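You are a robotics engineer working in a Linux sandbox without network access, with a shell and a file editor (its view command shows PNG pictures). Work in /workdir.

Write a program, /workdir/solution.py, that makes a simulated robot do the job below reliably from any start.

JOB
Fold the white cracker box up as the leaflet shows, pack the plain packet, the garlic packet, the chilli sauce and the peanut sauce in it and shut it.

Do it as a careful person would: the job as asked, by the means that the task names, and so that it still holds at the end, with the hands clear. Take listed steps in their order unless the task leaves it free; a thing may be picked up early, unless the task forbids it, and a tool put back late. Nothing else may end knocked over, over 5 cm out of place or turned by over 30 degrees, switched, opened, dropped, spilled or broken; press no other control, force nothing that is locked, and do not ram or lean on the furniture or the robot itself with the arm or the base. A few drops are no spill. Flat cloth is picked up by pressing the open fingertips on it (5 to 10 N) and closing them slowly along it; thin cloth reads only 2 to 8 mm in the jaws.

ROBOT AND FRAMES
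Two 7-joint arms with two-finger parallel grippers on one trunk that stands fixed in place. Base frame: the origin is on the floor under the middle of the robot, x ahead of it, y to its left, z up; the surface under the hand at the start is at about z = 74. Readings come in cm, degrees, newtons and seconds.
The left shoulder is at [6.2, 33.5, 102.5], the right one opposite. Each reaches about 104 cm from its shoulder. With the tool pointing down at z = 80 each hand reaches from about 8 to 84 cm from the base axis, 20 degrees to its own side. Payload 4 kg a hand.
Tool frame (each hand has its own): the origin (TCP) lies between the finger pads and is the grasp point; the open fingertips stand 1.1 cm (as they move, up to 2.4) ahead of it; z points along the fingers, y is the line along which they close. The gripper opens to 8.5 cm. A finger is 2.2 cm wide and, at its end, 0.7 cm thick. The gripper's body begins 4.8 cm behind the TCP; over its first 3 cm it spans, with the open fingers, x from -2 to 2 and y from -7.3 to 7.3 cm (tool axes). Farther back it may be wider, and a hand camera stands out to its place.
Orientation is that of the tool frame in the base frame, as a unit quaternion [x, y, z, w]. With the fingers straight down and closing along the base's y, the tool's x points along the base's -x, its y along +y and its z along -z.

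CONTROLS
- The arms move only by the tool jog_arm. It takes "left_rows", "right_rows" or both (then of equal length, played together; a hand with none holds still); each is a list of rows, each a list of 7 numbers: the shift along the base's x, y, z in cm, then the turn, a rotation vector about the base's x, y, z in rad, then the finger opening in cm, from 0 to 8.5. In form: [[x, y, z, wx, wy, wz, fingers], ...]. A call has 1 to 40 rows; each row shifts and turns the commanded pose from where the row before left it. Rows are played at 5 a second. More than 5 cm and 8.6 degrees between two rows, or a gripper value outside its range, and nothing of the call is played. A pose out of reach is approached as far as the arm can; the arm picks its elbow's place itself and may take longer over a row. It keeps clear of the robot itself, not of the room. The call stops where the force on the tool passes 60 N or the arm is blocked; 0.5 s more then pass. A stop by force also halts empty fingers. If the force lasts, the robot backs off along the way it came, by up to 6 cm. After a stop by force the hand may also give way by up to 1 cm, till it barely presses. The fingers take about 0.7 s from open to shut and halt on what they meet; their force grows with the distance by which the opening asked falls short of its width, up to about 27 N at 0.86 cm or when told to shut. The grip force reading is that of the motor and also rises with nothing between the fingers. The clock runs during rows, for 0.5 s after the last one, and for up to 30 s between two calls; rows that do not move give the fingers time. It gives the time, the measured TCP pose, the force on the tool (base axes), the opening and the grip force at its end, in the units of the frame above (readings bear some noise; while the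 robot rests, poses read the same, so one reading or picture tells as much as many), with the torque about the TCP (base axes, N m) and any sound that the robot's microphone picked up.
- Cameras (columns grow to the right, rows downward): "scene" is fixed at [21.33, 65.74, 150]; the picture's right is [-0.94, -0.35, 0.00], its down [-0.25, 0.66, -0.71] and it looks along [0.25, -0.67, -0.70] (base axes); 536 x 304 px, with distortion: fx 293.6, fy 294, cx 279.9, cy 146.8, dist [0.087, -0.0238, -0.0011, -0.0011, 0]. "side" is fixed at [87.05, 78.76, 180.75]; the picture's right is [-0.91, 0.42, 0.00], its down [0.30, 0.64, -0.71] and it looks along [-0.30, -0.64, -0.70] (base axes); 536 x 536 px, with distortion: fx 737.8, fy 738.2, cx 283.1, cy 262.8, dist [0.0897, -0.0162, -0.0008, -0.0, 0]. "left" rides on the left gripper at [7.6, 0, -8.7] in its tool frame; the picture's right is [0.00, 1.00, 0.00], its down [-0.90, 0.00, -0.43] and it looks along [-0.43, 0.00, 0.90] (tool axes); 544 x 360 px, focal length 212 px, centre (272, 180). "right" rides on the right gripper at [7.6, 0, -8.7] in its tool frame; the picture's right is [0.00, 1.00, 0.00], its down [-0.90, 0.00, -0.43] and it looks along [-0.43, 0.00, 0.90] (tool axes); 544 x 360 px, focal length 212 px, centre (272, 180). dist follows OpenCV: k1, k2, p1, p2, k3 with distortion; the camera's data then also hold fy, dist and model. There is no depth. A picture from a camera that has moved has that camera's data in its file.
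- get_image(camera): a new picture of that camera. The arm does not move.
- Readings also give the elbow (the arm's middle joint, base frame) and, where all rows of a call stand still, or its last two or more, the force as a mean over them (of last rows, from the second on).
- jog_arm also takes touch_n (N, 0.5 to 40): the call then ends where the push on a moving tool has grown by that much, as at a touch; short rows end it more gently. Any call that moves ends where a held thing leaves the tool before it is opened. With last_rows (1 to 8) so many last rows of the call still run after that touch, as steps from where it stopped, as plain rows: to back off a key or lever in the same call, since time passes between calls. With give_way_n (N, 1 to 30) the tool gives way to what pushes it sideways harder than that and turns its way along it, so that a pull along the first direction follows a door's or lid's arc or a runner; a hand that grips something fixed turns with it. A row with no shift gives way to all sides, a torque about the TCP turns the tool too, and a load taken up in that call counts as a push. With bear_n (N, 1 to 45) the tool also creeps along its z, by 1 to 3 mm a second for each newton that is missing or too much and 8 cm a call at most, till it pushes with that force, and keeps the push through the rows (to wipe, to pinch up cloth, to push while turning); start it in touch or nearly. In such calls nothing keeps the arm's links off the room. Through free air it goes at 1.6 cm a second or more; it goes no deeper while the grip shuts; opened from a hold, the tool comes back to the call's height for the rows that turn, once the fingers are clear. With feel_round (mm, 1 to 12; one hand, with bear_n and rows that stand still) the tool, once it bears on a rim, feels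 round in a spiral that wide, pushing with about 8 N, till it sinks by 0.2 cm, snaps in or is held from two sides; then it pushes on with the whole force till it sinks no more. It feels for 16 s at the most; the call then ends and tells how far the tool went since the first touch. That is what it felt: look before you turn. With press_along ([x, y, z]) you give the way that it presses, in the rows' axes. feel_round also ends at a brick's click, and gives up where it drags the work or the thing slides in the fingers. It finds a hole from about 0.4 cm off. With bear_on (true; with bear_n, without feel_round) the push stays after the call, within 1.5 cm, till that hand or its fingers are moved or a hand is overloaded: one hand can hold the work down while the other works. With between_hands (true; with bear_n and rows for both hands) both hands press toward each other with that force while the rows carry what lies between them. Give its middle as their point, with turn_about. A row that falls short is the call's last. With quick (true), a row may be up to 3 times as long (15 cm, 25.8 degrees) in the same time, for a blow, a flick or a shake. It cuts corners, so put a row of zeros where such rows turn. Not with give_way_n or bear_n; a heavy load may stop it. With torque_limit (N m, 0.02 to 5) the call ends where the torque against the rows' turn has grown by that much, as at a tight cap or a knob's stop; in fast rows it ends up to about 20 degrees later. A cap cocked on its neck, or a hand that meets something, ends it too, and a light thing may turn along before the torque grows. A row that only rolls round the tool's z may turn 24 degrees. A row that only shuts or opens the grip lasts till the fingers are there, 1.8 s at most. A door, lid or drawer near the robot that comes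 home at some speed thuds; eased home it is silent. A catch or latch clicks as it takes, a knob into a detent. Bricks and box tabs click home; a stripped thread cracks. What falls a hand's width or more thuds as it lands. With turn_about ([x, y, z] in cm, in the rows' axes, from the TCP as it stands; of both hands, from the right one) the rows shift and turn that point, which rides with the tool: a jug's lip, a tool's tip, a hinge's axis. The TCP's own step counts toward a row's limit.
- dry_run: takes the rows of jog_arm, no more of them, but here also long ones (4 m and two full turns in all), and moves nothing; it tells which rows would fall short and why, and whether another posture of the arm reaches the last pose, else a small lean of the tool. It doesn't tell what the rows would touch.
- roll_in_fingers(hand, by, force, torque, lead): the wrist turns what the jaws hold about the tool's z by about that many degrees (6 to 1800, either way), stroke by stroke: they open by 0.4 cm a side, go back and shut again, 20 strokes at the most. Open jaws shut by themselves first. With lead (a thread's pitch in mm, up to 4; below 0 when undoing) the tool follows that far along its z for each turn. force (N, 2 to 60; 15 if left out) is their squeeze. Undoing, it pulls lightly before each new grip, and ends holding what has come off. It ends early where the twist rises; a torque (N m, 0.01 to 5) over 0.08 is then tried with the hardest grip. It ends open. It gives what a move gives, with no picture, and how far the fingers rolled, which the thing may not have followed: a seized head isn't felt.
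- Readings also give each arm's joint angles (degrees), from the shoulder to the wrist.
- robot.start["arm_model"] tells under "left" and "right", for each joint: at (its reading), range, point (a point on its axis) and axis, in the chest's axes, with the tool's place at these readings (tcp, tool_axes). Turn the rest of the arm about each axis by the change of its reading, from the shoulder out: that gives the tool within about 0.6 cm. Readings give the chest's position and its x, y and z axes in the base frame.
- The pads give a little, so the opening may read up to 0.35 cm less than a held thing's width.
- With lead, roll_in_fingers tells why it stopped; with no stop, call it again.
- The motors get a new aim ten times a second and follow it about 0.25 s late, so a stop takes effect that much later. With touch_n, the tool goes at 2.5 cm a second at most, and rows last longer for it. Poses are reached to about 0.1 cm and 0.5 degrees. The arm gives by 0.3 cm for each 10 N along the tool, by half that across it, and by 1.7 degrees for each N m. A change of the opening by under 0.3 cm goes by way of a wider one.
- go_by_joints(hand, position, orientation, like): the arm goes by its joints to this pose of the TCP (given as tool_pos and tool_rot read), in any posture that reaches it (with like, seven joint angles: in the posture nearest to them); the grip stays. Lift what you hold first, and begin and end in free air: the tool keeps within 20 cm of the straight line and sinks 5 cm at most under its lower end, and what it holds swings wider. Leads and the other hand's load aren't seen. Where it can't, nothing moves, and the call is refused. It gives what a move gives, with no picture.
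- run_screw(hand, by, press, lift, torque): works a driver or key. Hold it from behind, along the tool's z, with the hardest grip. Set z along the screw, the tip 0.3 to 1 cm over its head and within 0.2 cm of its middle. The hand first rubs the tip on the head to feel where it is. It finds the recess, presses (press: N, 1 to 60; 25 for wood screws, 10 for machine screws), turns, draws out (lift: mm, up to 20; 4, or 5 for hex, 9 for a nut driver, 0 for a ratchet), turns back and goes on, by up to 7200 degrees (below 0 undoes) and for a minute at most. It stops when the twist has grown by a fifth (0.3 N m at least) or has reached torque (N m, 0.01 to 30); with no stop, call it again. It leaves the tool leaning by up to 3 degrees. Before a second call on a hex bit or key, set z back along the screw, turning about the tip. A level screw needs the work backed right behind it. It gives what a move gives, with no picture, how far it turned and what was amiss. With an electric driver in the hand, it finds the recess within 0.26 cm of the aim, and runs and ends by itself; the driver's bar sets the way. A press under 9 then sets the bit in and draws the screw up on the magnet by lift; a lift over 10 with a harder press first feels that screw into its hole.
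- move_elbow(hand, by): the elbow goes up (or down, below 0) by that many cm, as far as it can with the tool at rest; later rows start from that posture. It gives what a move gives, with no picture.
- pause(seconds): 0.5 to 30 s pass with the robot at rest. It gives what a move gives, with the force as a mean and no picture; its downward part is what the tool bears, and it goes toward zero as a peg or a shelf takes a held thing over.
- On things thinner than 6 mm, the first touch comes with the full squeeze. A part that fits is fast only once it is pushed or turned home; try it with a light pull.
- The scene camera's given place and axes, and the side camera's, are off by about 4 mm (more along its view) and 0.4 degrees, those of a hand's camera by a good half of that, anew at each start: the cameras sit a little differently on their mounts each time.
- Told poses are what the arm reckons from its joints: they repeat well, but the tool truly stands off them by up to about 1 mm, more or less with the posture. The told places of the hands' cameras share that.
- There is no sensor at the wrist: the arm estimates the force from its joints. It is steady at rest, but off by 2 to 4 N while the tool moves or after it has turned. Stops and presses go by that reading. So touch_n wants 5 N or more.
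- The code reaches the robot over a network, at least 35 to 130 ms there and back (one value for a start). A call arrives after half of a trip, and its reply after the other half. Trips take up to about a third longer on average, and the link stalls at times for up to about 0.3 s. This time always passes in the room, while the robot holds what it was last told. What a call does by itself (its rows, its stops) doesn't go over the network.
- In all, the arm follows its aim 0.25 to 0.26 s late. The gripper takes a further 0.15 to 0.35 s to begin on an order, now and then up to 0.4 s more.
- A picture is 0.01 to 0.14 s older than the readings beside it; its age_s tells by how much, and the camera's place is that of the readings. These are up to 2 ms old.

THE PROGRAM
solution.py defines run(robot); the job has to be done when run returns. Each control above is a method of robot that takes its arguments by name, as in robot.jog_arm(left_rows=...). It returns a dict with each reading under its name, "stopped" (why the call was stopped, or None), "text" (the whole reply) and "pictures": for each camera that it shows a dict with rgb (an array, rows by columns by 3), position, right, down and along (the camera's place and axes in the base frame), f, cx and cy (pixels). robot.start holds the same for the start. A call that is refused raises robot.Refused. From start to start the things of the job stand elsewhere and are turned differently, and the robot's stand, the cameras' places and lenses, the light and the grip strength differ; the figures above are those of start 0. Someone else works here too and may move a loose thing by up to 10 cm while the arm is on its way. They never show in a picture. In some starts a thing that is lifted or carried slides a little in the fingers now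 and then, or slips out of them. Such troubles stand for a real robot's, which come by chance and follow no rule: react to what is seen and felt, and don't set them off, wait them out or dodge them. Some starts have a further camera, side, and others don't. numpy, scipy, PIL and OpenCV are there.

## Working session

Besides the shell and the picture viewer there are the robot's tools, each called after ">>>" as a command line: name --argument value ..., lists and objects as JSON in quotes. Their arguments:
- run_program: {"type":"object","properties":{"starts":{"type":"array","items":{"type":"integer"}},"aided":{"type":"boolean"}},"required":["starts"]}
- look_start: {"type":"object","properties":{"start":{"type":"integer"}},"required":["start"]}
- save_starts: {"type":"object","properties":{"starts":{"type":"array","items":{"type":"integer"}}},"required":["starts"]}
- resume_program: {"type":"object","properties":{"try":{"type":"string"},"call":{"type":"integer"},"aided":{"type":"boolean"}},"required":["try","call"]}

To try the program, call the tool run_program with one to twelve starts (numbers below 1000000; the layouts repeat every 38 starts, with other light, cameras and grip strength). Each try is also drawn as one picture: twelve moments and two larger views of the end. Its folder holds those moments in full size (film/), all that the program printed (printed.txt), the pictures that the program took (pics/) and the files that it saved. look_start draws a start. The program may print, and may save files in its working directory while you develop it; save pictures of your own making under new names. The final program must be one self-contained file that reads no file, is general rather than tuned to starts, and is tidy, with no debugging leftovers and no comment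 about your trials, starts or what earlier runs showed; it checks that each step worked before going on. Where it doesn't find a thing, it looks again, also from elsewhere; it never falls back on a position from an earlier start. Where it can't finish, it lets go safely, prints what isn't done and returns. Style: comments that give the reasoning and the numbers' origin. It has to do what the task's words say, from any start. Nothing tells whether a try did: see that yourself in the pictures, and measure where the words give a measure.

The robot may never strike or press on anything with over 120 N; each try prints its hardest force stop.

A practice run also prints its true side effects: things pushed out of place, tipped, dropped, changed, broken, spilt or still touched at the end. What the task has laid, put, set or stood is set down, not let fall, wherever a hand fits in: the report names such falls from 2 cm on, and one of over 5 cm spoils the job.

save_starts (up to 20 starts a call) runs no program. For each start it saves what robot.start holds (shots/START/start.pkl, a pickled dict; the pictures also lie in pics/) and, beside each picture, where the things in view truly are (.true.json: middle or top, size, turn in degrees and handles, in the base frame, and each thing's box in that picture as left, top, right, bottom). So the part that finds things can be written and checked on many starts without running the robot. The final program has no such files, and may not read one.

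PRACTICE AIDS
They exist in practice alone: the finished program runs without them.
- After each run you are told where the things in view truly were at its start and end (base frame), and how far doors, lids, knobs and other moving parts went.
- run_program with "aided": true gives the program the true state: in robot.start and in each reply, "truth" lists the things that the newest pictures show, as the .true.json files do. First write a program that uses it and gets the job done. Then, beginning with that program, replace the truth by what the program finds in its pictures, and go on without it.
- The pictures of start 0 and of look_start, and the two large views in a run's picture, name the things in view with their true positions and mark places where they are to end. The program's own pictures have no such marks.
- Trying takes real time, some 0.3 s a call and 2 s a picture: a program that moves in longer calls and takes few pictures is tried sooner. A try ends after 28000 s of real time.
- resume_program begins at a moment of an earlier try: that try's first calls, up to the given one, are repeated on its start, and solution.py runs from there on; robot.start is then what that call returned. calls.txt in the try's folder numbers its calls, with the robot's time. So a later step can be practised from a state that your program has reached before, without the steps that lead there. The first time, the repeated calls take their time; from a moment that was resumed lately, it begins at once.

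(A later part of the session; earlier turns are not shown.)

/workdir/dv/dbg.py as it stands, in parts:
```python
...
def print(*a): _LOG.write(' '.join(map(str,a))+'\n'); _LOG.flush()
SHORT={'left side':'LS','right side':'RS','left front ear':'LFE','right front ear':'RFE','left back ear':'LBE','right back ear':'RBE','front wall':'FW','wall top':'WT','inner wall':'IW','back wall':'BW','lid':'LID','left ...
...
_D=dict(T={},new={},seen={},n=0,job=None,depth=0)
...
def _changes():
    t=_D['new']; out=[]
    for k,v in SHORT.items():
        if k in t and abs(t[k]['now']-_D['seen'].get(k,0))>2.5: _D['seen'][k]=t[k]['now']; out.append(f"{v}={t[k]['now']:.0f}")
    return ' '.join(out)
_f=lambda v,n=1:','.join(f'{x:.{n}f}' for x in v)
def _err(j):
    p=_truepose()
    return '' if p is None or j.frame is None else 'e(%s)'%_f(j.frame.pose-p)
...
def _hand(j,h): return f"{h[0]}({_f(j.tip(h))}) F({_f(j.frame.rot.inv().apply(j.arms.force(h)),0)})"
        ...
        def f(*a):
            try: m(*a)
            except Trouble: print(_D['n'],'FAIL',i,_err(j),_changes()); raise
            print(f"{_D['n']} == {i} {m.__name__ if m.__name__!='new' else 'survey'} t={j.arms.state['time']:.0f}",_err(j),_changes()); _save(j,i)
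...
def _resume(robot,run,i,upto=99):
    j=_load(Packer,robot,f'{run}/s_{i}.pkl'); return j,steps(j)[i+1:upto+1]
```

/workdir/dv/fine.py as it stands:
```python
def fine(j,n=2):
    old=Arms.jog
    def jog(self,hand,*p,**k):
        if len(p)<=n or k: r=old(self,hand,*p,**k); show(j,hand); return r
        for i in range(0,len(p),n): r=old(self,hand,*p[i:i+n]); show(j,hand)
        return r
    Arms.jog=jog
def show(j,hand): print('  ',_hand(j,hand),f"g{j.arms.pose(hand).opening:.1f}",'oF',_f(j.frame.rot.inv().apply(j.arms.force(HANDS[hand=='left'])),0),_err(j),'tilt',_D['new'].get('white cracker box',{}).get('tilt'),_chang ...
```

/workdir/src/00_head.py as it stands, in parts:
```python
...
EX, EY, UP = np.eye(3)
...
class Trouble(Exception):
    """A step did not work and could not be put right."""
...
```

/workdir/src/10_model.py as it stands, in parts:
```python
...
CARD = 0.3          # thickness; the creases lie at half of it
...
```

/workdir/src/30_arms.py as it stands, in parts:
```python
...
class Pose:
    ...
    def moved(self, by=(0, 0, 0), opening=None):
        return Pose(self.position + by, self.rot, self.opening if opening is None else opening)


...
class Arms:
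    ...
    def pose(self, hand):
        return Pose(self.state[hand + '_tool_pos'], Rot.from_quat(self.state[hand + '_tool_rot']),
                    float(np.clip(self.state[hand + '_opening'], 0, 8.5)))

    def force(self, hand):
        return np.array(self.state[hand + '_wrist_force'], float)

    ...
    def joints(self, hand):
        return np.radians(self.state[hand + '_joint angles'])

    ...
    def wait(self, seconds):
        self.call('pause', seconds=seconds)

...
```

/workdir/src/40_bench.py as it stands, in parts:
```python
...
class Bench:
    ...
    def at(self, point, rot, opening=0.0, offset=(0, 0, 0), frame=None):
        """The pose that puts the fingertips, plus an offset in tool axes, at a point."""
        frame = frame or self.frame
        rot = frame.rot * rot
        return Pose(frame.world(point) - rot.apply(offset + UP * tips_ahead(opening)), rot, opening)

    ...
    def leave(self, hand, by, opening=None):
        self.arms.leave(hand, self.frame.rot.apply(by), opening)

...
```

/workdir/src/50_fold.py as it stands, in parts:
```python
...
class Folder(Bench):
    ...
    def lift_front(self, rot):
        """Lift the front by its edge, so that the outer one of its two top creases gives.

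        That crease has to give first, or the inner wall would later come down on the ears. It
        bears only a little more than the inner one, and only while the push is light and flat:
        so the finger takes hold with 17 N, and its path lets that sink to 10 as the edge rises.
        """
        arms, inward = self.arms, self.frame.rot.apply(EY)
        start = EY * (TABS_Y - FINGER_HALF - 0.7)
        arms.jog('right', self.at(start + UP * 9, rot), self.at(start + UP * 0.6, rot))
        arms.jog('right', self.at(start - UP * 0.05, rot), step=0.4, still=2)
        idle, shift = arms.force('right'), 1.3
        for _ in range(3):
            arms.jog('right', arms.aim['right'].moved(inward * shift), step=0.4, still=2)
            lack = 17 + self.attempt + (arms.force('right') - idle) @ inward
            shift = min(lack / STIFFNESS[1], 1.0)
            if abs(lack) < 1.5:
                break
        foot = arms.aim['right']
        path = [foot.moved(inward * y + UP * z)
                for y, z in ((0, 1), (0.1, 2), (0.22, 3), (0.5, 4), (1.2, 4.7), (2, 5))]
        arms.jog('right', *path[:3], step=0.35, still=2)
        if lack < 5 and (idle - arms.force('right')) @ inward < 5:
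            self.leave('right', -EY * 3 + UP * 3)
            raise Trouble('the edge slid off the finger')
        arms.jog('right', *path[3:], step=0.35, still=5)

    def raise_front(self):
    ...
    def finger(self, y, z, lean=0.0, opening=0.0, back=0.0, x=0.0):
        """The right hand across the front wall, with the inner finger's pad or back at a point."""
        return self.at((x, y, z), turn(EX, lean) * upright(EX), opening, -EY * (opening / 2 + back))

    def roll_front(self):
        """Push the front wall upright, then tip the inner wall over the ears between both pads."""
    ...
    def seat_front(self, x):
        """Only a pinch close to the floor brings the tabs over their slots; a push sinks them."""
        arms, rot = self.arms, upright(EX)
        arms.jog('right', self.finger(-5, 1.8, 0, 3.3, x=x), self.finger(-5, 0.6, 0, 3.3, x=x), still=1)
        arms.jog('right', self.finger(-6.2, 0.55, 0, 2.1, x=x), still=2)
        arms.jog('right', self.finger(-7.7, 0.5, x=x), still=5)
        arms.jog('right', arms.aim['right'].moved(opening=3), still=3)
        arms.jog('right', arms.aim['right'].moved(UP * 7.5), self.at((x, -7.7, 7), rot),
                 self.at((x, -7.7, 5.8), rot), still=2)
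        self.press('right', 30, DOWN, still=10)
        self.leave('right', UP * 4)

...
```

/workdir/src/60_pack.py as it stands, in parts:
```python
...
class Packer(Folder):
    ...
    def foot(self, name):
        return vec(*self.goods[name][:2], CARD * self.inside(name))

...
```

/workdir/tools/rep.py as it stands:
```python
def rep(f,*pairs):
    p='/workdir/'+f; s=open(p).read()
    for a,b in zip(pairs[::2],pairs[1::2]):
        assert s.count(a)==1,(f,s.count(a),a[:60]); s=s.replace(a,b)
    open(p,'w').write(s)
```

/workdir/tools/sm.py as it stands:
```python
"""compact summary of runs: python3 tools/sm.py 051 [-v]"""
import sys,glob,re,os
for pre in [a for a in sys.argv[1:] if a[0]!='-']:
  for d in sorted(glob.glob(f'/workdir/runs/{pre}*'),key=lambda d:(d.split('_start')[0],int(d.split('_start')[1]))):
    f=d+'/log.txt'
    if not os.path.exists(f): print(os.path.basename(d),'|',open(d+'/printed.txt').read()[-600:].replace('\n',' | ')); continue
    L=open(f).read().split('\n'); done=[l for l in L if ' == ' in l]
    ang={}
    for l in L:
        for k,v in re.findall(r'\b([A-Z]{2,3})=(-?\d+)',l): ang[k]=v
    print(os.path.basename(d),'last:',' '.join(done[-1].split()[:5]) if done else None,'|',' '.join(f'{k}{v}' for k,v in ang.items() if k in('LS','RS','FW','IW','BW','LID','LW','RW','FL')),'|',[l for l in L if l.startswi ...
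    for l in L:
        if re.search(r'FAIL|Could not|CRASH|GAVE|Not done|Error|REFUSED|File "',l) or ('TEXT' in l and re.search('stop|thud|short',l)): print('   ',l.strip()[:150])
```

```bash
cd /workdir; python3 tools/sm.py 058 | grep -v "changed by as much\|left the tool"
```

```text
058_start2 last: 434 == 20 shut t=852 | LS91 RS91 FW91 IW85 RW101 LW101 FL87 BW87 LID93 | ['wait 92.8']
    153 FAIL 8 e(0.0,0.1,0.1)
    Could not raise the front wall: the front wall did not come up.
    175 FAIL 8 e(0.0,0.3,0.3)
    Could not raise the front wall: the edge slid off the finger.
    198 FAIL 8 e(-0.0,0.3,0.2)
    Could not raise the front wall: the edge slid off the finger.
058_start3 last: 400 == 20 shut t=776 | LS91 RS91 FW91 IW88 RW101 LW98 FL87 BW87 LID92 | ['wait 92.3']
    119 FAIL 6 e(-0.2,0.0,0.3) LFE=84
    Could not fold the near front ear in: the ear has caught on something.
    166 FAIL 8 e(-0.4,-0.2,0.2)
    Could not raise the front wall: the front wall did not come up.
058_start7 last: 159 == 8 raise_front t=320 | LS90 RS90 FW12 IW5 | ['wait None']
    133 FAIL 8 e(-0.2,-0.1,-0.2)
    Could not raise the front wall: the front wall did not come up.
    187 FAIL 9 e(0.3,0.5,1.6)
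    Could not roll the front wall over and lock it: the tabs did not click into their slots.
    233 FAIL 9 e(0.2,0.4,0.2)
    Could not roll the front wall over and lock it: the tabs did not click into their slots.
    274 FAIL 9 e(-0.2,0.2,0.0)
    Could not roll the front wall over and lock it: the tabs did not click into their slots.
    313 FAIL 9 e(-0.0,0.1,0.1)
    Could not roll the front wall over and lock it: the tabs did not click into their slots.
    354 FAIL 9 e(-0.0,0.1,0.3)
    Could not roll the front wall over and lock it: the tabs did not click into their slots.
    Not done: roll the front wall over and lock it; slide the box clear of the racks; fold the far wing up; fold the near wing up; fold the flap up; raise
058_start8 last: 369 == 20 shut t=737 | LS90 RS90 FW90 IW85 RW101 LW101 FL85 BW87 LID92 | ['wait 92.2']
    117 FAIL 6 e(-0.1,-0.1,0.3) LFE=84
    Could not fold the near front ear in: the ear has caught on something.
058_start9 last: 143 == 8 raise_front t=288 | LS88 RS91 FW13 IW61 | ['wait None']
    171 FAIL 9 e(0.8,0.6,3.3)
    Could not roll the front wall over and lock it: the tabs did not click into their slots.
    210 FAIL 9 e(0.2,0.3,0.2)
    Could not roll the front wall over and lock it: the tabs did not click into their slots.
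    249 FAIL 9 e(0.2,0.3,0.1)
    Could not roll the front wall over and lock it: the tabs did not click into their slots.
    288 FAIL 9 e(0.2,0.2,0.4)
    Could not roll the front wall over and lock it: the tabs did not click into their slots.
    328 FAIL 9 e(0.3,0.3,0.4)
    Could not roll the front wall over and lock it: the tabs did not click into their slots.
    Not done: roll the front wall over and lock it; slide the box clear of the racks; fold the far wing up; fold the near wing up; fold the flap up; raise
058_start10 last: 309 == 15 pack t=619 | LS91 RS91 FW90 IW88 RW101 LW102 FL84 BW22 | ['wait -1.8']
    145 FAIL 8 e(0.2,-0.3,0.1)
    Could not raise the front wall: the front wall did not come up.
    318 FAIL 16 e(0.3,-0.2,-0.1)
    333 FAIL 16 e(0.2,-0.2,-0.2)
    Could not pack the garlic packet: the garlic packet is not where it was.
    349 FAIL 16 e(0.2,-0.2,-0.2)
    Could not pack the garlic packet: the garlic packet is not where it was.
    365 FAIL 16 e(0.2,-0.2,-0.2)
    Could not pack the garlic packet: the garlic packet is not where it was.
    381 FAIL 16 e(0.2,-0.2,-0.3)
    Could not pack the garlic packet: the garlic packet is not where it was.
    Not done: pack the garlic packet; pack the chilli sauce; pack the peanut sauce; check the goods; shut the lid.
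058_start12 last: 125 == 7 fold_ear t=260 | LS86 RS85 | ['wait None']
    146 FAIL 8 e(-0.1,-0.1,0.1)
    Could not raise the front wall: the front wall did not come up.
    168 FAIL 8 e(-0.2,0.2,0.0)
    Could not raise the front wall: the edge slid off the finger.
    193 FAIL 8 e(-0.2,0.2,0.2)
    Could not raise the front wall: the edge slid off the finger.
    217 FAIL 8 e(-0.3,0.2,0.2)
    Could not raise the front wall: the edge slid off the finger.
    241 FAIL 8 e(-0.2,0.2,0.1)
    Could not raise the front wall: the edge slid off the finger.
    Not done: raise the front wall; roll the front wall over and lock it; slide the box clear of the racks; fold the far wing up; fold the near wing up; f
058_start14 last: 307 == 15 pack t=578 | LS90 RS90 FW90 IW86 RW101 LW98 FL85 BW22 | ['wait -1.9']
    123 FAIL 6 e(-0.1,0.1,0.1) LFE=84
    Could not fold the near front ear in: the ear has caught on something.
    312 FAIL 16 e(-0.2,-0.1,0.2)
    Could not pack the garlic packet: the garlic packet is not where it was.
    328 FAIL 16 e(-0.2,-0.1,0.2)
    Could not pack the garlic packet: the garlic packet is not where it was.
    344 FAIL 16 e(-0.1,-0.2,0.4)
    Could not pack the garlic packet: the garlic packet is not where it was.
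    360 FAIL 16 e(-0.1,-0.1,0.4)
    Could not pack the garlic packet: the garlic packet is not where it was.
    376 FAIL 16 e(-0.2,-0.1,0.2)
    Could not pack the garlic packet: the garlic packet is not where it was.
    Not done: pack the garlic packet; pack the chilli sauce; pack the peanut sauce; check the goods; shut the lid.
058_start15 last: 368 == 20 shut t=743 | LS91 RS91 FW91 IW87 RW101 LW99 FL87 BW88 LID92 | ['wait 92.3']
    116 FAIL 6 e(0.0,-0.0,0.0) LFE=82
    Could not fold the near front ear in: the ear has caught on something.
058_start16 last: 388 == 20 shut t=747 | LS90 RS90 FW90 IW86 RW101 LW97 FL87 BW87 LID92 | ['wait 92.3']
    118 FAIL 6 e(-0.0,-0.2,0.3) LFE=83
    Could not fold the near front ear in: the ear has caught on something.
    309 FAIL 16 e(0.1,-0.2,0.3)
    Could not pack the garlic packet: the garlic packet has been moved.
    317 FAIL 16 e(0.0,-0.2,0.2)
    Could not pack the garlic packet: the garlic packet has been moved.
058_start19 last: 383 == 20 shut t=730 | LS90 RS90 FW91 IW85 RW101 LW101 FL85 BW87 LID93 | ['wait 92.6']
    100 FAIL 5 e(0.1,0.1,0.1)
    Could not fold the far back ear in: the ear is not in.
058_start23 last: 147 == 8 raise_front t=289 | LS90 RS91 FW13 IW39 | ['wait None']
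    179 FAIL 9 e(0.1,0.2,-0.4)
    Could not roll the front wall over and lock it: the tabs did not click into their slots.
    218 FAIL 9 e(0.1,0.2,-0.0)
    Could not roll the front wall over and lock it: the tabs did not click into their slots.
    256 FAIL 9 e(-0.0,0.2,-0.1)
    Could not roll the front wall over and lock it: the tabs did not click into their slots.
    295 FAIL 9 e(0.1,0.1,0.1)
    Could not roll the front wall over and lock it: the tabs did not click into their slots.
    334 FAIL 9 e(0.0,0.2,0.1)
    Could not roll the front wall over and lock it: the tabs did not click into their slots.
    Not done: roll the front wall over and lock it; slide the box clear of the racks; fold the far wing up; fold the near wing up; fold the flap up; raise
```

```bash
cd /workdir; for s in 2 3 7 8 9 10 12 14 15 16 19 23; do echo -n "$s: "; sed -n '/== 7 /,/== 9 \|FAIL 9/p' runs/058_start$s/log.txt | grep -E "lift_front|FW~|FAIL|roll_front|seat_front" | sed -E 's/^[0-9]+ //; s/e\([^)]*\)//; s/[0-9]+\/[0-9]+//; s/look r//; s/_front//; s/ [LR][A-Z]+=[0-9]+//g; s/ +/ /g' | tr '\n' '|' | cut -c1-260; echo; done
```

```text
2: lift FW=4 WT=42 IW=15| FW~-1 FW=0 WT=16|FAIL 8 |FAIL 8 |FAIL 8 |lift FW=15 WT=44 IW=11| FW~39 FW=37 IW=1|roll FW=91 WT=97 IW=59|seat WT=94 IW=85|

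3: lift WT=10| FW~-3 |FAIL 8 |lift FW=10 WT=44 IW=13| FW~36 FW=36 WT=21|roll FW=91 WT=98 IW=58|seat WT=91 IW=88|

7: lift WT=8| FW~-4 |FAIL 8 |lift FW=11 WT=42 IW=13| FW~37 FW=36 WT=21|roll FW=88 WT=50 IW=8|seat FW=84 WT=26 IW=-7|seat FW=38 WT=55 IW=4|seat WT=46|FAIL 9 |

8: lift FW=4 WT=45 IW=15| FW~36 FW=34 WT=23 IW=1|roll FW=90 WT=98 IW=58|seat WT=94 IW=85|

9: lift FW=5 WT=44 IW=15| FW~36 FW=35 WT=23 IW=1|roll FW=91 WT=98 IW=54|seat FW=54 WT=56 IW=30|seat FW=38 IW=34|seat FW=12 WT=60 IW=54|FAIL 9 |

10: lift WT=7| FW~-4 |FAIL 8 |lift FW=11 WT=42 IW=14| FW~36 FW=36 WT=20 IW=1|roll FW=90 WT=98 IW=58|seat WT=91 IW=88|

12: lift WT=12| FW~-2 |FAIL 8 |FAIL 8 |FAIL 8 |FAIL 8 |FAIL 8 |

14: lift FW=4 WT=47 IW=14| FW~37 FW=35 WT=22 IW=1|roll FW=90 WT=98 IW=58|seat WT=94 IW=86|

15: lift FW=5 WT=47 IW=14| FW~36 FW=34 WT=22 IW=1|roll FW=91 WT=98 IW=58|seat WT=92 IW=87|

16: lift FW=4 WT=49 IW=14| FW~36 FW=34 WT=23 IW=1|roll FW=90 WT=98 IW=58|seat WT=94 IW=86|

19: lift FW=7 WT=45 IW=14| FW~39 FW=36 WT=22 IW=1|roll FW=91 WT=98 IW=58|seat WT=94 IW=85|

23: lift FW=4 WT=44 IW=15| FW~38 FW=35 WT=24|roll FW=91 WT=98 IW=57|seat FW=50 WT=55 IW=45|seat FW=41|seat FW=37|FAIL 9 |
```

```bash
cd /workdir && for s in 7 9 23; do echo "-- $s"; sed -n '/== 8 /,/FAIL 9/p' runs/058_start$s/log.txt | sed -E 's/the commanded pose is now the measured one//; s/stopped in //' | cut -c1-120 | head -12; done; for s in 12 3; do echo "-- $s";  sed -n '/== 7 /,/== 8/p' runs/058_start$s/log.txt | cut -c1-100 | head -12; done; sed -n 135,146p runs/058_start12/calls.txt | cut -c1-200
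```

```text
-- 7
159 == 8 raise_front t=320 e(-0.1,0.2,0.1) 
164 roll_front e(-0.1,0.3,0.1) LFE=89 RFE=89 FW=88 WT=50 IW=8
171 seat_front e(-0.1,0.3,0.1) FW=84 WT=26 IW=-7
179 seat_front e(0.3,0.4,1.9) RS=91 LFE=82 FW=38 WT=55 IW=4
187 seat_front e(0.3,0.5,1.6) RS=87 RFE=83 WT=46
187 FAIL 9 e(0.3,0.5,1.6) 
-- 9
143 == 8 raise_front t=288 e(0.1,0.2,0.3) 
148 roll_front e(0.1,0.3,0.0) LS=91 RS=91 LFE=92 RFE=92 FW=91 WT=98 IW=54
155 seat_front e(0.1,0.3,0.0) LFE=88 RFE=88 FW=54 WT=56 IW=30
163 seat_front e(0.8,0.6,3.6) FW=38 IW=34
  TEXT 168 right hand out of reach, approached as far as the arm can: row 1 (row 1: the arm can't take that pose from th
171 seat_front e(0.8,0.6,3.3) LFE=82 RFE=71 FW=12 WT=60 IW=54
171 FAIL 9 e(0.8,0.6,3.3) 
-- 23
147 == 8 raise_front t=289 e(-0.0,0.2,-0.1) 
152 roll_front e(-0.0,0.2,-0.1) LS=90 RS=91 LFE=92 RFE=92 FW=91 WT=98 IW=57
159 seat_front e(-0.0,0.3,0.2) LFE=88 RFE=88 FW=50 WT=55 IW=45
  TEXT 165 row 3 (right hand): the held thing left the tool;  -2,4,9 7,2,11
  TEXT 169 row 2 (right hand): the held thing left the tool;  -1,2,6 6,3,7
171 seat_front e(0.1,0.2,-0.1) FW=41
179 seat_front e(0.1,0.2,-0.4) FW=37
179 FAIL 9 e(0.1,0.2,-0.4) 
-- 12
125 == 7 fold_ear t=260 e(-0.2,0.1,0.4) 
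132 pin l(0.1,2.6,0.7) F(-1,10,42) 
133 look r e(-0.2,0.1,0.0) 100/147  
141 lift_front e(-0.2,0.1,0.0) WT=12
146 look r e(-0.1,-0.1,0.1) 98/132 FW~-2 
146 FAIL 8 e(-0.1,-0.1,0.1) 
Could not raise the front wall: the front wall did not come up.
154 look l e(-0.0,0.2,0.2) 70/116  
159 pin l(0.2,2.6,0.7) F(-0,8,41) 
160 look r e(-0.2,0.1,0.0) 104/147  
168 FAIL 8 e(-0.2,0.2,0.0) 
Could not raise the front wall: the edge slid off the finger.
-- 3
145 == 7 fold_ear t=285 e(-0.2,0.0,0.5) 
152 pin l(0.1,2.7,0.8) F(1,5,43) 
153 look r e(-0.3,0.0,0.2) 94/144  
161 lift_front e(-0.3,0.0,0.2) WT=10
166 look r e(-0.4,-0.2,0.2) 99/136 FW~-3 
166 FAIL 8 e(-0.4,-0.2,0.2) 
Could not raise the front wall: the front wall did not come up.
173 look l e(-0.1,0.2,-0.1) 68/113  
178 pin l(0.1,2.8,0.8) F(2,6,44) 
179 look r e(-0.2,-0.0,0.5) 96/143  
187 lift_front e(-0.2,-0.0,0.2) FW=10 WT=44 IW=13
192 look r e(-0.2,0.1,0.4) 105/132 FW~36 FW=36 WT=21
135 276.4 s jog_arm
136 278.4 s jog_arm
137 279.8 s jog_arm
138 281.6 s jog_arm
139 283.0 s jog_arm
140 285.8 s jog_arm
141 289.2 s jog_arm
142 293.6 s jog_arm
143 294.8 s jog_arm
144 300.0 s go_by_joints
145 300.8 s jog_arm
146 300.9 s get_image
```

```bash
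cd /workdir && export OMP_NUM_THREADS=1 OPENBLAS_NUM_THREADS=1 && python3 - <<'EOF'
import sys; sys.path.insert(0,'tools')
from rep import rep
rep('src/50_fold.py','''        arms.jog('right', self.at(start - UP * 0.05, rot), step=0.4, still=2)
        idle, shift = arms.force('right'), 1.3
''','''        # The tip presses on the table: unless it is as low as the card's lower face, it rides off.
        arms.jog('right', self.at(start - UP * 0.25, rot), step=0.4, still=2)
        idle, shift = arms.force('right'), 1.3
''',"lack = 17 + self.attempt + (arms","lack = 17 + (arms",
'''        path = [foot.moved(inward * y + UP * z)
                for y, z in ((0, 1), (0.1, 2), (0.22, 3), (0.5, 4), (1.2, 4.7), (2, 5))]
        arms.jog('right', *path[:3], step=0.35, still=2)
        if lack < 5 and (idle - arms.force('right')) @ inward < 5:
            self.leave('right', -EY * 3 + UP * 3)
            raise Trouble('the edge slid off the finger')
        arms.jog('right', *path[3:], step=0.35, still=5)
''','''        path = (0, 1.2), (0.1, 2.2), (0.22, 3.2), (0.5, 4.2), (1.2, 4.9), (2, 5.2)
        arms.jog('right', *(foot.moved(inward * y + UP * z) for y, z in path), step=0.35, still=5)
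''')
EOF
for s in 2 3 8 10 14 15 16 19; do echo -n "$s: "; sed -n '/== 8 /,/== 9 /p' runs/058_start$s/log.txt | awk '{printf "%s %s; ", $1=="TEXT"?"T":$1, $1=="TEXT"?$3:$2}'; echo; done
cat > dv/e1.py <<'EOF'
def show(j,hand):
    a=j.arms; p,q=a.pose(hand),a.aim[hand]
    print('  ',_hand(j,hand),f"g{p.opening:.1f} miss{np.linalg.norm(p.position-q.position):.1f}/{np.degrees((p.rot*q.rot.inv()).magnitude()):.0f}",_f(np.degrees(a.joints(hand)),0) if hand=='right' else '',_changes())
def run(robot):
    j,todo=_resume(robot,'058_start9',8,9); fine(j,99); j.roll_front(); j.seat_front(0)
EOF
./build fine.py e1.py
```

```text
2: 227 ==; 232 roll_front; T heard:; 239 seat_front; 240 ==; 
3: 192 ==; 197 roll_front; T stopped; T heard:; 206 seat_front; 207 ==; 
8: 163 ==; 168 roll_front; T heard:; 175 seat_front; 176 ==; 
10: 172 ==; 177 roll_front; T heard:; 184 seat_front; 185 ==; 
14: 170 ==; 175 roll_front; T heard:; 182 seat_front; 183 ==; 
15: 164 ==; 169 roll_front; T heard:; 176 seat_front; 177 ==; 
16: 166 ==; 171 roll_front; T heard:; 178 seat_front; 179 ==; 
19: 165 ==; 170 roll_front; T heard:; 177 seat_front; 178 ==; 
```

>>> resume_program --try "058_start9" --call 143 --aided true

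```text
start 9: the program ran to its end; ended at 310 s after 12 calls; force stops 0; side effects: order box is still touched; order box inner is still touched; picture: runs/059_start9/film.png
truly, at the start (base frame, cm): white cracker box middle [47.7, -4.5, 74.1], turned -5.0 degrees; plain packet middle [44.3, -34.2, 75.7], turned 94.0 degrees; white cracker box inside top [47.7, -4.3, 74.3], turned -5.0 degrees; garlic packet middle [60.1, -45.1, 75.7], turned 98.0 degrees; chilli sauce middle [55.9, -33.4, 75.7], turned -143.0 degrees; peanut sauce middle [69.4, -22.8, 75.7], turned -67.0 degrees; white cracker box left back ear middle [36.6, 7.1, 74.1], turned to 0.0 degrees (shut 90.0, open 0.0); white cracker box left side middle [35.7, -3.4, 74.1], turned to 0.0 degrees (shut 90.0, open 0.0); white cracker box back wall middle [48.6, 6.1, 74.1], turned to -0.0 degrees (shut 90.0, open 0.0); white cracker box left lid wing middle [38.5, 17.3, 74.1], turned to 0.0 degrees (shut 90.0, open 0.0); white cracker box lid middle [49.5, 16.1, 74.1], turned to 0.0 degrees (shut 90.0, open 0.0); white cracker box left front ear middle [34.7, -14.1, 74.1], turned to -0.0 degrees (shut 90.0, open 0.0); white cracker box front wall middle [46.8, -15.0, 74.1], turned to -0.0 degrees (shut 90.0, open 0.0); white cracker box wall top middle [46.5, -17.7, 74.1], turned to -0.0 degrees (shut 90.0, open 0.0); white cracker box right back ear middle [60.6, 5.0, 74.1], turned to 0.0 degrees (shut 90.0, open 0.0); white cracker box right side middle [59.7, -5.5, 74.1], turned to 0.0 degrees (shut 90.0, open 0.0)
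truly, at the end (base frame, cm): white cracker box middle [45.6, -2.9, 74.1], turned -1.0 degrees; plain packet middle [44.3, -34.2, 75.7], turned 94.0 degrees; white cracker box inside top [45.6, -2.7, 74.3], turned -1.0 degrees; garlic packet middle [60.1, -45.1, 75.7], turned 98.0 degrees; chilli sauce middle [55.9, -33.4, 75.7], turned -143.0 degrees; peanut sauce middle [69.4, -22.8, 75.7], turned -67.0 degrees; white cracker box inner wall middle [45.5, -11.9, 80.1], turned to 31.2 degrees (shut 90.0, open 0.0); white cracker box wall top middle [45.5, -13.8, 78.3], turned to 57.4 degrees (shut 90.0, open 0.0); white cracker box back wall middle [45.7, 7.7, 74.2], turned to 0.4 degrees (shut 90.0, open 0.0); white cracker box right back ear middle [52.6, 4.9, 76.5], turned to 87.9 degrees (shut 90.0, open 0.0); white cracker box front wall middle [45.5, -12.5, 76.1], turned to 52.8 degrees (shut 90.0, open 0.0); white cracker box left back ear middle [38.7, 5.2, 76.5], turned to 86.3 degrees (shut 90.0, open 0.0); white cracker box right front ear middle [52.2, -10.9, 76.5], turned to 88.0 degrees (shut 90.0, open 0.0); white cracker box left front ear middle [38.8, -10.7, 76.5], turned to 88.0 degrees (shut 90.0, open 0.0); white cracker box right side middle [55.2, -3.0, 76.6], turned to 90.7 degrees (shut 90.0, open 0.0); white cracker box left side middle [36.0, -2.8, 76.6], turned to 90.7 degrees (shut 90.0, open 0.0)
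truly, parts that move: white cracker box left back ear turns from 90 (shut) to 0 (open) degrees: 0 at the start, -78.8 to 149.5 on the way, 86.3 at the end; white cracker box left side turns from 90 (shut) to 0 (open) degrees: 0 at the start, -0.1 to 161.2 on the way, 90.7 at the end; white cracker box back wall turns from 90 (shut) to 0 (open) degrees: -0 at the start, -0.1 to 0.4 on the way, 0.4 at the end; white cracker box left lid wing turns from 90 (shut) to 0 (open) degrees: 0 at the start, 0 to 0 on the way, 0 at the end; white cracker box lid turns from 90 (shut) to 0 (open) degrees: 0 at the start, -0.2 to 0 on the way, -0.2 at the end; white cracker box left front ear turns from 90 (shut) to 0 (open) degrees: -0 at the start, -78.9 to 143 on the way, 88 at the end; white cracker box front wall turns from 90 (shut) to 0 (open) degrees: -0 at the start, -0 to 91.1 on the way, 52.8 at the end; white cracker box wall top turns from 90 (shut) to 0 (open) degrees: -0 at the start, -0 to 98.3 on the way, 57.4 at the end
```

```bash
cd /workdir && cat runs/059_start9/log.txt | cut -c1-130
```

```text
   r(0.1,-4.3,5.9) F(7,-6,1) g0.0 miss0.2/0 35,38,2,98,-2,44,-32 LS=85 RS=85 LFE=99 RFE=99 LBE=86 RBE=88 FW=91 WT=66 IW=14
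   r(0.1,-6.2,4.0) F(4,-5,2) g5.3 miss0.2/0 -15,47,-35,114,-20,19,8 LS=87 RS=87 WT=76 IW=10
   r(0.1,-6.5,3.1) F(4,-10,2) g4.2 miss0.4/0 4,40,-19,111,-16,24,-4 LFE=94 RFE=94 WT=92 IW=16
   r(0.1,-6.9,2.6) F(5,-10,0) g3.3 miss0.4/0 26,39,-1,106,-8,33,-22 LS=91 RS=91 WT=98 IW=32
   r(0.1,-7.5,2.4) F(5,-8,5) g2.2 miss0.5/0 33,40,4,103,-4,38,-27 IW=53
148 roll_front e(0.1,0.3,0.0) 
   r(0.2,-6.8,0.9) F(8,-6,2) g3.5 miss0.4/0 33,42,4,103,-4,35,-27 LFE=91 RFE=91 IW=49
   r(0.1,-7.3,0.7) F(8,-3,-2) g2.6 miss0.2/1 32,42,4,104,-4,34,-27 IW=60
   r(0.2,-7.5,0.7) F(6,2,-2) g2.3 miss0.3/1 31,41,3,104,-5,34,-26 WT=89 IW=74
   r(0.0,-7.6,0.6) F(8,1,-4) g3.1 miss0.1/0 32,42,4,104,-4,34,-26 WT=92 IW=68
   r(0.0,-7.9,6.0) F(5,-6,1) g1.1 miss0.3/1 33,36,4,102,-3,43,-27 LFE=88 RFE=88 FW=48 WT=65 IW=38
   r(0.0,-8.3,4.7) F(-3,-14,30) g1.1 miss0.0/0 33,37,5,102,-3,41,-27 LFE=90 RFE=90 FW=35 WT=87
   r(0.0,-7.8,7.1) F(8,-4,-2) g0.7 miss1.7/1 33,35,5,101,-3,44,-27 FW=53 WT=58 IW=31
155 seat_front e(0.1,0.3,0.0) 
```

```bash
cd /workdir && export OMP_NUM_THREADS=1 OPENBLAS_NUM_THREADS=1; grep -h "pick g" runs/058_start*/log.txt | awk '{print $4}' | sort | uniq -c | tr '\n' ' '
cat > dv/e1.py <<'EOF'
def show(j,t):
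    a=j.arms; print(t,_hand(j,'right'),f"g{a.pose('right').opening:.2f} {a.state['right_grip_force']:.0f}N",' '.join(f"{SHORT[k]}{_D['new'][k]['now']:.0f}" for k in ('front wall','wall top','inner wall','left front ear') if k in _D['new']),_err(j))
def run(robot):
    j,todo=_resume(robot,'058_start9',8,9); j.roll_front(); arms=j.arms; f=j.finger
    arms.jog('right', f(-5, 1.8, 0, 3.3), f(-5, 0.6, 0, 3.3), still=1); show(j,'a')
    arms.jog('right', f(-6.2, 0.55, 0, 2.1), still=2); show(j,'b')
    arms.jog('right', f(-7.7, 0.5), still=5); show(j,'c')
    for i in range(3): arms.wait(1.5); show(j,'wait')
    for z in (0.7,0.9): arms.jog('right', f(-7.7, z), still=2); show(j,'up')
    for y in (-8.1,-8.5): arms.jog('right', f(y, 0.9), still=2); show(j,'out')
EOF
./build e1.py
```

```text
      2 22N       1 23N       5 24N       3 25N       7 26N       1 27N       1 28N       2 29N       1 30N       1 31N       1 38N       2 40N 
```

>>> resume_program --try "058_start9" --call 143 --aided true

```text
start 9: the program ran to its end; ended at 314 s after 15 calls; force stops 0; side effects: order box is still touched; order box front is still touched; order box inner is still touched; picture: runs/060_start9/film.png
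truly, at the start (base frame, cm): white cracker box middle [47.7, -4.5, 74.1], turned -5.0 degrees; plain packet middle [44.3, -34.2, 75.7], turned 94.0 degrees; white cracker box inside top [47.7, -4.3, 74.3], turned -5.0 degrees; garlic packet middle [60.1, -45.1, 75.7], turned 98.0 degrees; chilli sauce middle [55.9, -33.4, 75.7], turned -143.0 degrees; peanut sauce middle [69.4, -22.8, 75.7], turned -67.0 degrees; white cracker box left back ear middle [36.6, 7.1, 74.1], turned to 0.0 degrees (shut 90.0, open 0.0); white cracker box left side middle [35.7, -3.4, 74.1], turned to 0.0 degrees (shut 90.0, open 0.0); white cracker box back wall middle [48.6, 6.1, 74.1], turned to -0.0 degrees (shut 90.0, open 0.0); white cracker box left lid wing middle [38.5, 17.3, 74.1], turned to 0.0 degrees (shut 90.0, open 0.0); white cracker box lid middle [49.5, 16.1, 74.1], turned to 0.0 degrees (shut 90.0, open 0.0); white cracker box left front ear middle [34.7, -14.1, 74.1], turned to -0.0 degrees (shut 90.0, open 0.0); white cracker box front wall middle [46.8, -15.0, 74.1], turned to -0.0 degrees (shut 90.0, open 0.0); white cracker box wall top middle [46.5, -17.7, 74.1], turned to -0.0 degrees (shut 90.0, open 0.0); white cracker box right back ear middle [60.6, 5.0, 74.1], turned to 0.0 degrees (shut 90.0, open 0.0); white cracker box right side middle [59.7, -5.5, 74.1], turned to 0.0 degrees (shut 90.0, open 0.0)
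truly, at the end (base frame, cm): white cracker box middle [45.6, -2.9, 74.1], turned -1.0 degrees; plain packet middle [44.3, -34.2, 75.7], turned 94.0 degrees; white cracker box inside top [45.6, -2.8, 74.3], turned -1.0 degrees; garlic packet middle [60.1, -45.1, 75.7], turned 98.0 degrees; chilli sauce middle [55.9, -33.4, 75.7], turned -143.0 degrees; peanut sauce middle [69.4, -22.8, 75.7], turned -67.0 degrees; white cracker box inner wall middle [45.5, -10.5, 76.8], turned to 108.8 degrees (shut 90.0, open 0.0); white cracker box front wall middle [45.4, -11.1, 76.6], turned to 89.9 degrees (shut 90.0, open 0.0); white cracker box wall top middle [45.4, -10.8, 79.1], turned to 71.4 degrees (shut 90.0, open 0.0); white cracker box right front ear middle [52.1, -10.9, 76.5], turned to 89.6 degrees (shut 90.0, open 0.0); white cracker box left front ear middle [38.7, -10.7, 76.5], turned to 89.6 degrees (shut 90.0, open 0.0); white cracker box back wall middle [45.7, 7.6, 74.1], turned to 0.3 degrees (shut 90.0, open 0.0); white cracker box right back ear middle [52.6, 4.9, 76.5], turned to 87.9 degrees (shut 90.0, open 0.0); white cracker box left back ear middle [38.7, 5.2, 76.5], turned to 86.3 degrees (shut 90.0, open 0.0); white cracker box right side middle [55.2, -3.1, 76.6], turned to 90.5 degrees (shut 90.0, open 0.0); white cracker box left side middle [35.9, -2.8, 76.6], turned to 90.5 degrees (shut 90.0, open 0.0)
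truly, parts that move: white cracker box left back ear turns from 90 (shut) to 0 (open) degrees: 0 at the start, 0 to 86.3 on the way, 86.3 at the end; white cracker box left side turns from 90 (shut) to 0 (open) degrees: 0 at the start, 0 to 90.6 on the way, 90.5 at the end; white cracker box back wall turns from 90 (shut) to 0 (open) degrees: -0 at the start, -0 to 0.3 on the way, 0.3 at the end; white cracker box left lid wing turns from 90 (shut) to 0 (open) degrees: 0 at the start, 0 to 0 on the way, 0 at the end; white cracker box lid turns from 90 (shut) to 0 (open) degrees: 0 at the start, 0 to 0 on the way, 0 at the end; white cracker box left front ear turns from 90 (shut) to 0 (open) degrees: -0 at the start, -0 to 98.7 on the way, 89.6 at the end; white cracker box front wall turns from 90 (shut) to 0 (open) degrees: -0 at the start, -0 to 91.1 on the way, 89.9 at the end; white cracker box wall top turns from 90 (shut) to 0 (open) degrees: -0 at the start, -0 to 98.2 on the way, 71.4 at the end
```

```bash
cd /workdir && cat $(ls -d runs/0*_start9 | tail -1)/log.txt | cut -c1-130
```

```text
148 roll_front e(0.1,0.3,0.0) LS=91 RS=90 LFE=92 RFE=92 LBE=86 RBE=88 FW=91 WT=98 IW=53
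a r(0.2,-6.8,0.9) F(7,-6,2) g3.56 4N FW90 WT98 IW48 LFE90 e(0.1,0.3,0.0)
b r(0.1,-7.3,0.7) F(8,-4,-3) g2.60 12N FW89 WT97 IW61 LFE90 e(0.1,0.3,0.0)
c r(0.1,-7.5,0.7) F(8,-0,-1) g2.23 19N FW89 WT88 IW75 LFE90 e(0.1,0.3,0.0)
wait r(0.1,-7.7,0.7) F(9,-2,2) g1.95 17N FW89 WT81 IW86 LFE90 e(0.1,0.3,0.0)
wait r(0.1,-7.9,0.7) F(8,-5,2) g1.43 16N FW89 WT71 IW102 LFE90 e(0.1,0.3,0.0)
wait r(0.1,-8.0,0.7) F(7,-6,1) g1.36 15N FW89 WT71 IW103 LFE90 e(0.1,0.3,0.0)
up r(0.1,-8.2,0.7) F(9,-7,-2) g0.93 23N FW90 WT71 IW109 LFE90 e(0.1,0.3,0.0)
up r(0.1,-8.2,0.7) F(9,-6,-5) g0.93 22N FW90 WT71 IW109 LFE90 e(0.1,0.3,0.0)
out r(0.1,-8.2,0.7) F(10,-2,-5) g0.93 23N FW90 WT71 IW109 LFE90 e(0.1,0.3,0.0)
out r(0.1,-8.2,0.7) F(10,4,-6) g0.93 23N FW90 WT71 IW109 LFE90 e(0.1,0.3,0.3)
```

```bash
cd /workdir && export OMP_NUM_THREADS=1 OPENBLAS_NUM_THREADS=1 && python3 - <<'EOF'
import sys; sys.path.insert(0,'tools')
from rep import rep
rep('src/50_fold.py','''        arms.jog('right', self.finger(-7.7, 0.5, x=x), still=5)
''','''        # The tabs scrape over the floor till the creases have crept; a pull upwards eases them.
        for y, z in zip([-7.7] * 5 + [-8, -8.3, -8.3], [0.5, 0.5, 0.6, 0.75] + [0.9] * 4):
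            arms.jog('right', self.finger(y, z, x=x), still=6)
            if arms.pose('right').opening < 3 * CARD + 0.25:
                break
''')
EOF
cat > dv/e1.py <<'EOF'
def show(j,hand):
    a=j.arms; p,q=a.pose(hand),a.aim[hand]
    print('  ',f"t{a.state['time']:.1f}",_hand(j,hand),f"g{p.opening:.1f} miss{np.linalg.norm(p.position-q.position):.1f}/{np.degrees((p.rot*q.rot.inv()).magnitude()):.0f}",_f(np.degrees(a.joints(hand)),0) if hand=='right' else '',' '.join(f"{SHORT[k]}{_D['new'][k]['now']:.0f}" for k in ('front wall','wall top','inner wall') if k in _D['new']))
def run(robot):
    j,todo=_resume(robot,'058_start7',8,9); fine(j,99); j.roll_front()
EOF
./build fine.py e1.py
```

```text
(no output)
```

>>> resume_program --try "058_start7" --call 159 --aided true

```text
start 7: the program ran to its end; ended at 330 s after 5 calls; force stops 0; side effects: order box is still touched; order box front is still touched; order box inner is still touched; picture: runs/061_start7/film.png
truly, at the start (base frame, cm): white cracker box middle [45.6, -4.6, 74.1], turned 0.0 degrees; plain packet middle [35.3, -30.5, 75.7], turned -83.0 degrees; white cracker box inside top [45.6, -4.4, 74.3], turned 0.0 degrees; garlic packet middle [67.6, -37.6, 75.7], turned 12.0 degrees; chilli sauce middle [47.7, -29.3, 75.7], turned 129.0 degrees; peanut sauce middle [51.8, -37.8, 75.7], turned -55.0 degrees; white cracker box left side middle [33.6, -4.7, 74.1], turned to 0.0 degrees (shut 90.0, open 0.0); white cracker box left back ear middle [33.5, 5.8, 74.1], turned to 0.0 degrees (shut 90.0, open 0.0); white cracker box back wall middle [45.6, 6.0, 74.1], turned to -0.0 degrees (shut 90.0, open 0.0); white cracker box left front ear middle [33.7, -15.4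, 74.1], turned to -0.0 degrees (shut 90.0, open 0.0); white cracker box front wall middle [45.7, -15.2, 74.1], turned to -0.0 degrees (shut 90.0, open 0.0); white cracker box inner wall middle [45.8, -20.6, 74.1], turned to 0.0 degrees (shut 90.0, open 0.0); white cracker box left lid wing middle [34.4, 16.3, 74.1], turned to 0.0 degrees (shut 90.0, open 0.0); white cracker box wall top middle [45.8, -17.9, 74.1], turned to -0.0 degrees (shut 90.0, open 0.0); white cracker box lid middle [45.5, 16.0, 74.1], turned to 0.0 degrees (shut 90.0, open 0.0); white cracker box right side middle [57.7, -4.5, 74.1], turned to 0.0 degrees (shut 90.0, open 0.0)
truly, at the end (base frame, cm): white cracker box middle [44.6, -5.1, 74.1], turned 0.0 degrees; plain packet middle [35.3, -30.5, 75.7], turned -83.0 degrees; white cracker box inside top [44.6, -4.9, 74.3], turned 0.0 degrees; garlic packet middle [67.6, -37.6, 75.7], turned 12.0 degrees; chilli sauce middle [47.7, -29.3, 75.7], turned 129.0 degrees; peanut sauce middle [51.8, -37.8, 75.7], turned -55.0 degrees; white cracker box wall top middle [44.6, -12.8, 78.9], turned to 98.0 degrees (shut 90.0, open 0.0); white cracker box inner wall middle [44.6, -11.4, 76.7], turned to 54.8 degrees (shut 90.0, open 0.0); white cracker box front wall middle [44.6, -13.2, 76.6], turned to 90.6 degrees (shut 90.0, open 0.0); white cracker box back wall middle [44.6, 5.5, 74.1], turned to 0.3 degrees (shut 90.0, open 0.0); white cracker box right front ear middle [51.3, -12.8, 76.5], turned to 92.3 degrees (shut 90.0, open 0.0); white cracker box left front ear middle [37.9, -12.7, 76.5], turned to 92.3 degrees (shut 90.0, open 0.0); white cracker box left back ear middle [37.7, 2.9, 76.5], turned to 88.6 degrees (shut 90.0, open 0.0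); white cracker box right back ear middle [51.6, 2.9, 76.5], turned to 86.2 degrees (shut 90.0, open 0.0); white cracker box left side middle [35.0, -5.0, 76.6], turned to 90.6 degrees (shut 90.0, open 0.0); white cracker box right side middle [54.2, -5.1, 76.6], turned to 90.6 degrees (shut 90.0, open 0.0)
truly, parts that move: white cracker box left side turns from 90 (shut) to 0 (open) degrees: 0 at the start, 0 to 161.2 on the way, 90.6 at the end; white cracker box left back ear turns from 90 (shut) to 0 (open) degrees: 0 at the start, -78.9 to 153 on the way, 88.6 at the end; white cracker box back wall turns from 90 (shut) to 0 (open) degrees: -0 at the start, -0 to 0.3 on the way, 0.3 at the end; white cracker box left front ear turns from 90 (shut) to 0 (open) degrees: -0 at the start, -78.9 to 148.1 on the way, 92.3 at the end; white cracker box front wall turns from 90 (shut) to 0 (open) degrees: -0 at the start, -0.1 to 90.7 on the way, 90.6 at the end; white cracker box inner wall turns from 90 (shut) to 0 (open) degrees: 0 at the start, -1.5 to 54.8 on the way, 54.8 at the end; white cracker box left lid wing turns from 90 (shut) to 0 (open) degrees: 0 at the start, 0 to 0 on the way, 0 at the end; white cracker box wall top turns from 90 (shut) to 0 (open) degrees: -0 at the start, -0 to 98.3 on the way, 98 at the end
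```

```bash
cd /workdir && cat $(ls -d runs/0*_start7 | tail -1)/log.txt | cut -c1-130; sed -n 159,165p runs/058_start7/calls.txt; sed -n 143,149p runs/058_start9/calls.txt
```

```text
   t323.6 r(0.1,-4.3,5.8) F(-2,-4,0) g0.0 miss0.1/0 46,37,21,103,-18,43,-16 FW91 WT68 IW13
   t326.2 r(0.1,-6.3,3.9) F(-3,-4,3) g5.2 miss0.2/0 -8,42,-21,118,-46,25,35 FW91 WT76 IW9
   t327.5 r(0.1,-6.6,3.2) F(-4,-8,2) g4.2 miss0.5/0 11,37,-6,115,-37,27,17 FW91 WT92 IW14
   t328.6 r(0.1,-7.0,2.7) F(-1,-10,5) g3.3 miss0.6/1 34,37,13,110,-23,34,-5 FW91 WT98 IW30
   t329.8 r(0.1,-7.7,2.5) F(-1,-10,8) g2.1 miss0.7/0 41,39,18,108,-18,37,-11 FW91 WT98 IW55
164 roll_front e(-0.1,0.3,0.1) LS=91 RS=91 LFE=92 RFE=92 LBE=89 RBE=86 FW=91 WT=98 IW=55
159 319.8 s get_image
160 324.2 s jog_arm
161 327.3 s jog_arm
162 328.5 s jog_arm
163 330.2 s jog_arm
164 331.4 s jog_arm
165 333.1 s jog_arm
143 287.7 s get_image
144 291.9 s jog_arm
145 294.4 s jog_arm
146 295.5 s jog_arm
147 296.8 s jog_arm
148 298.7 s jog_arm
149 299.9 s jog_arm
```

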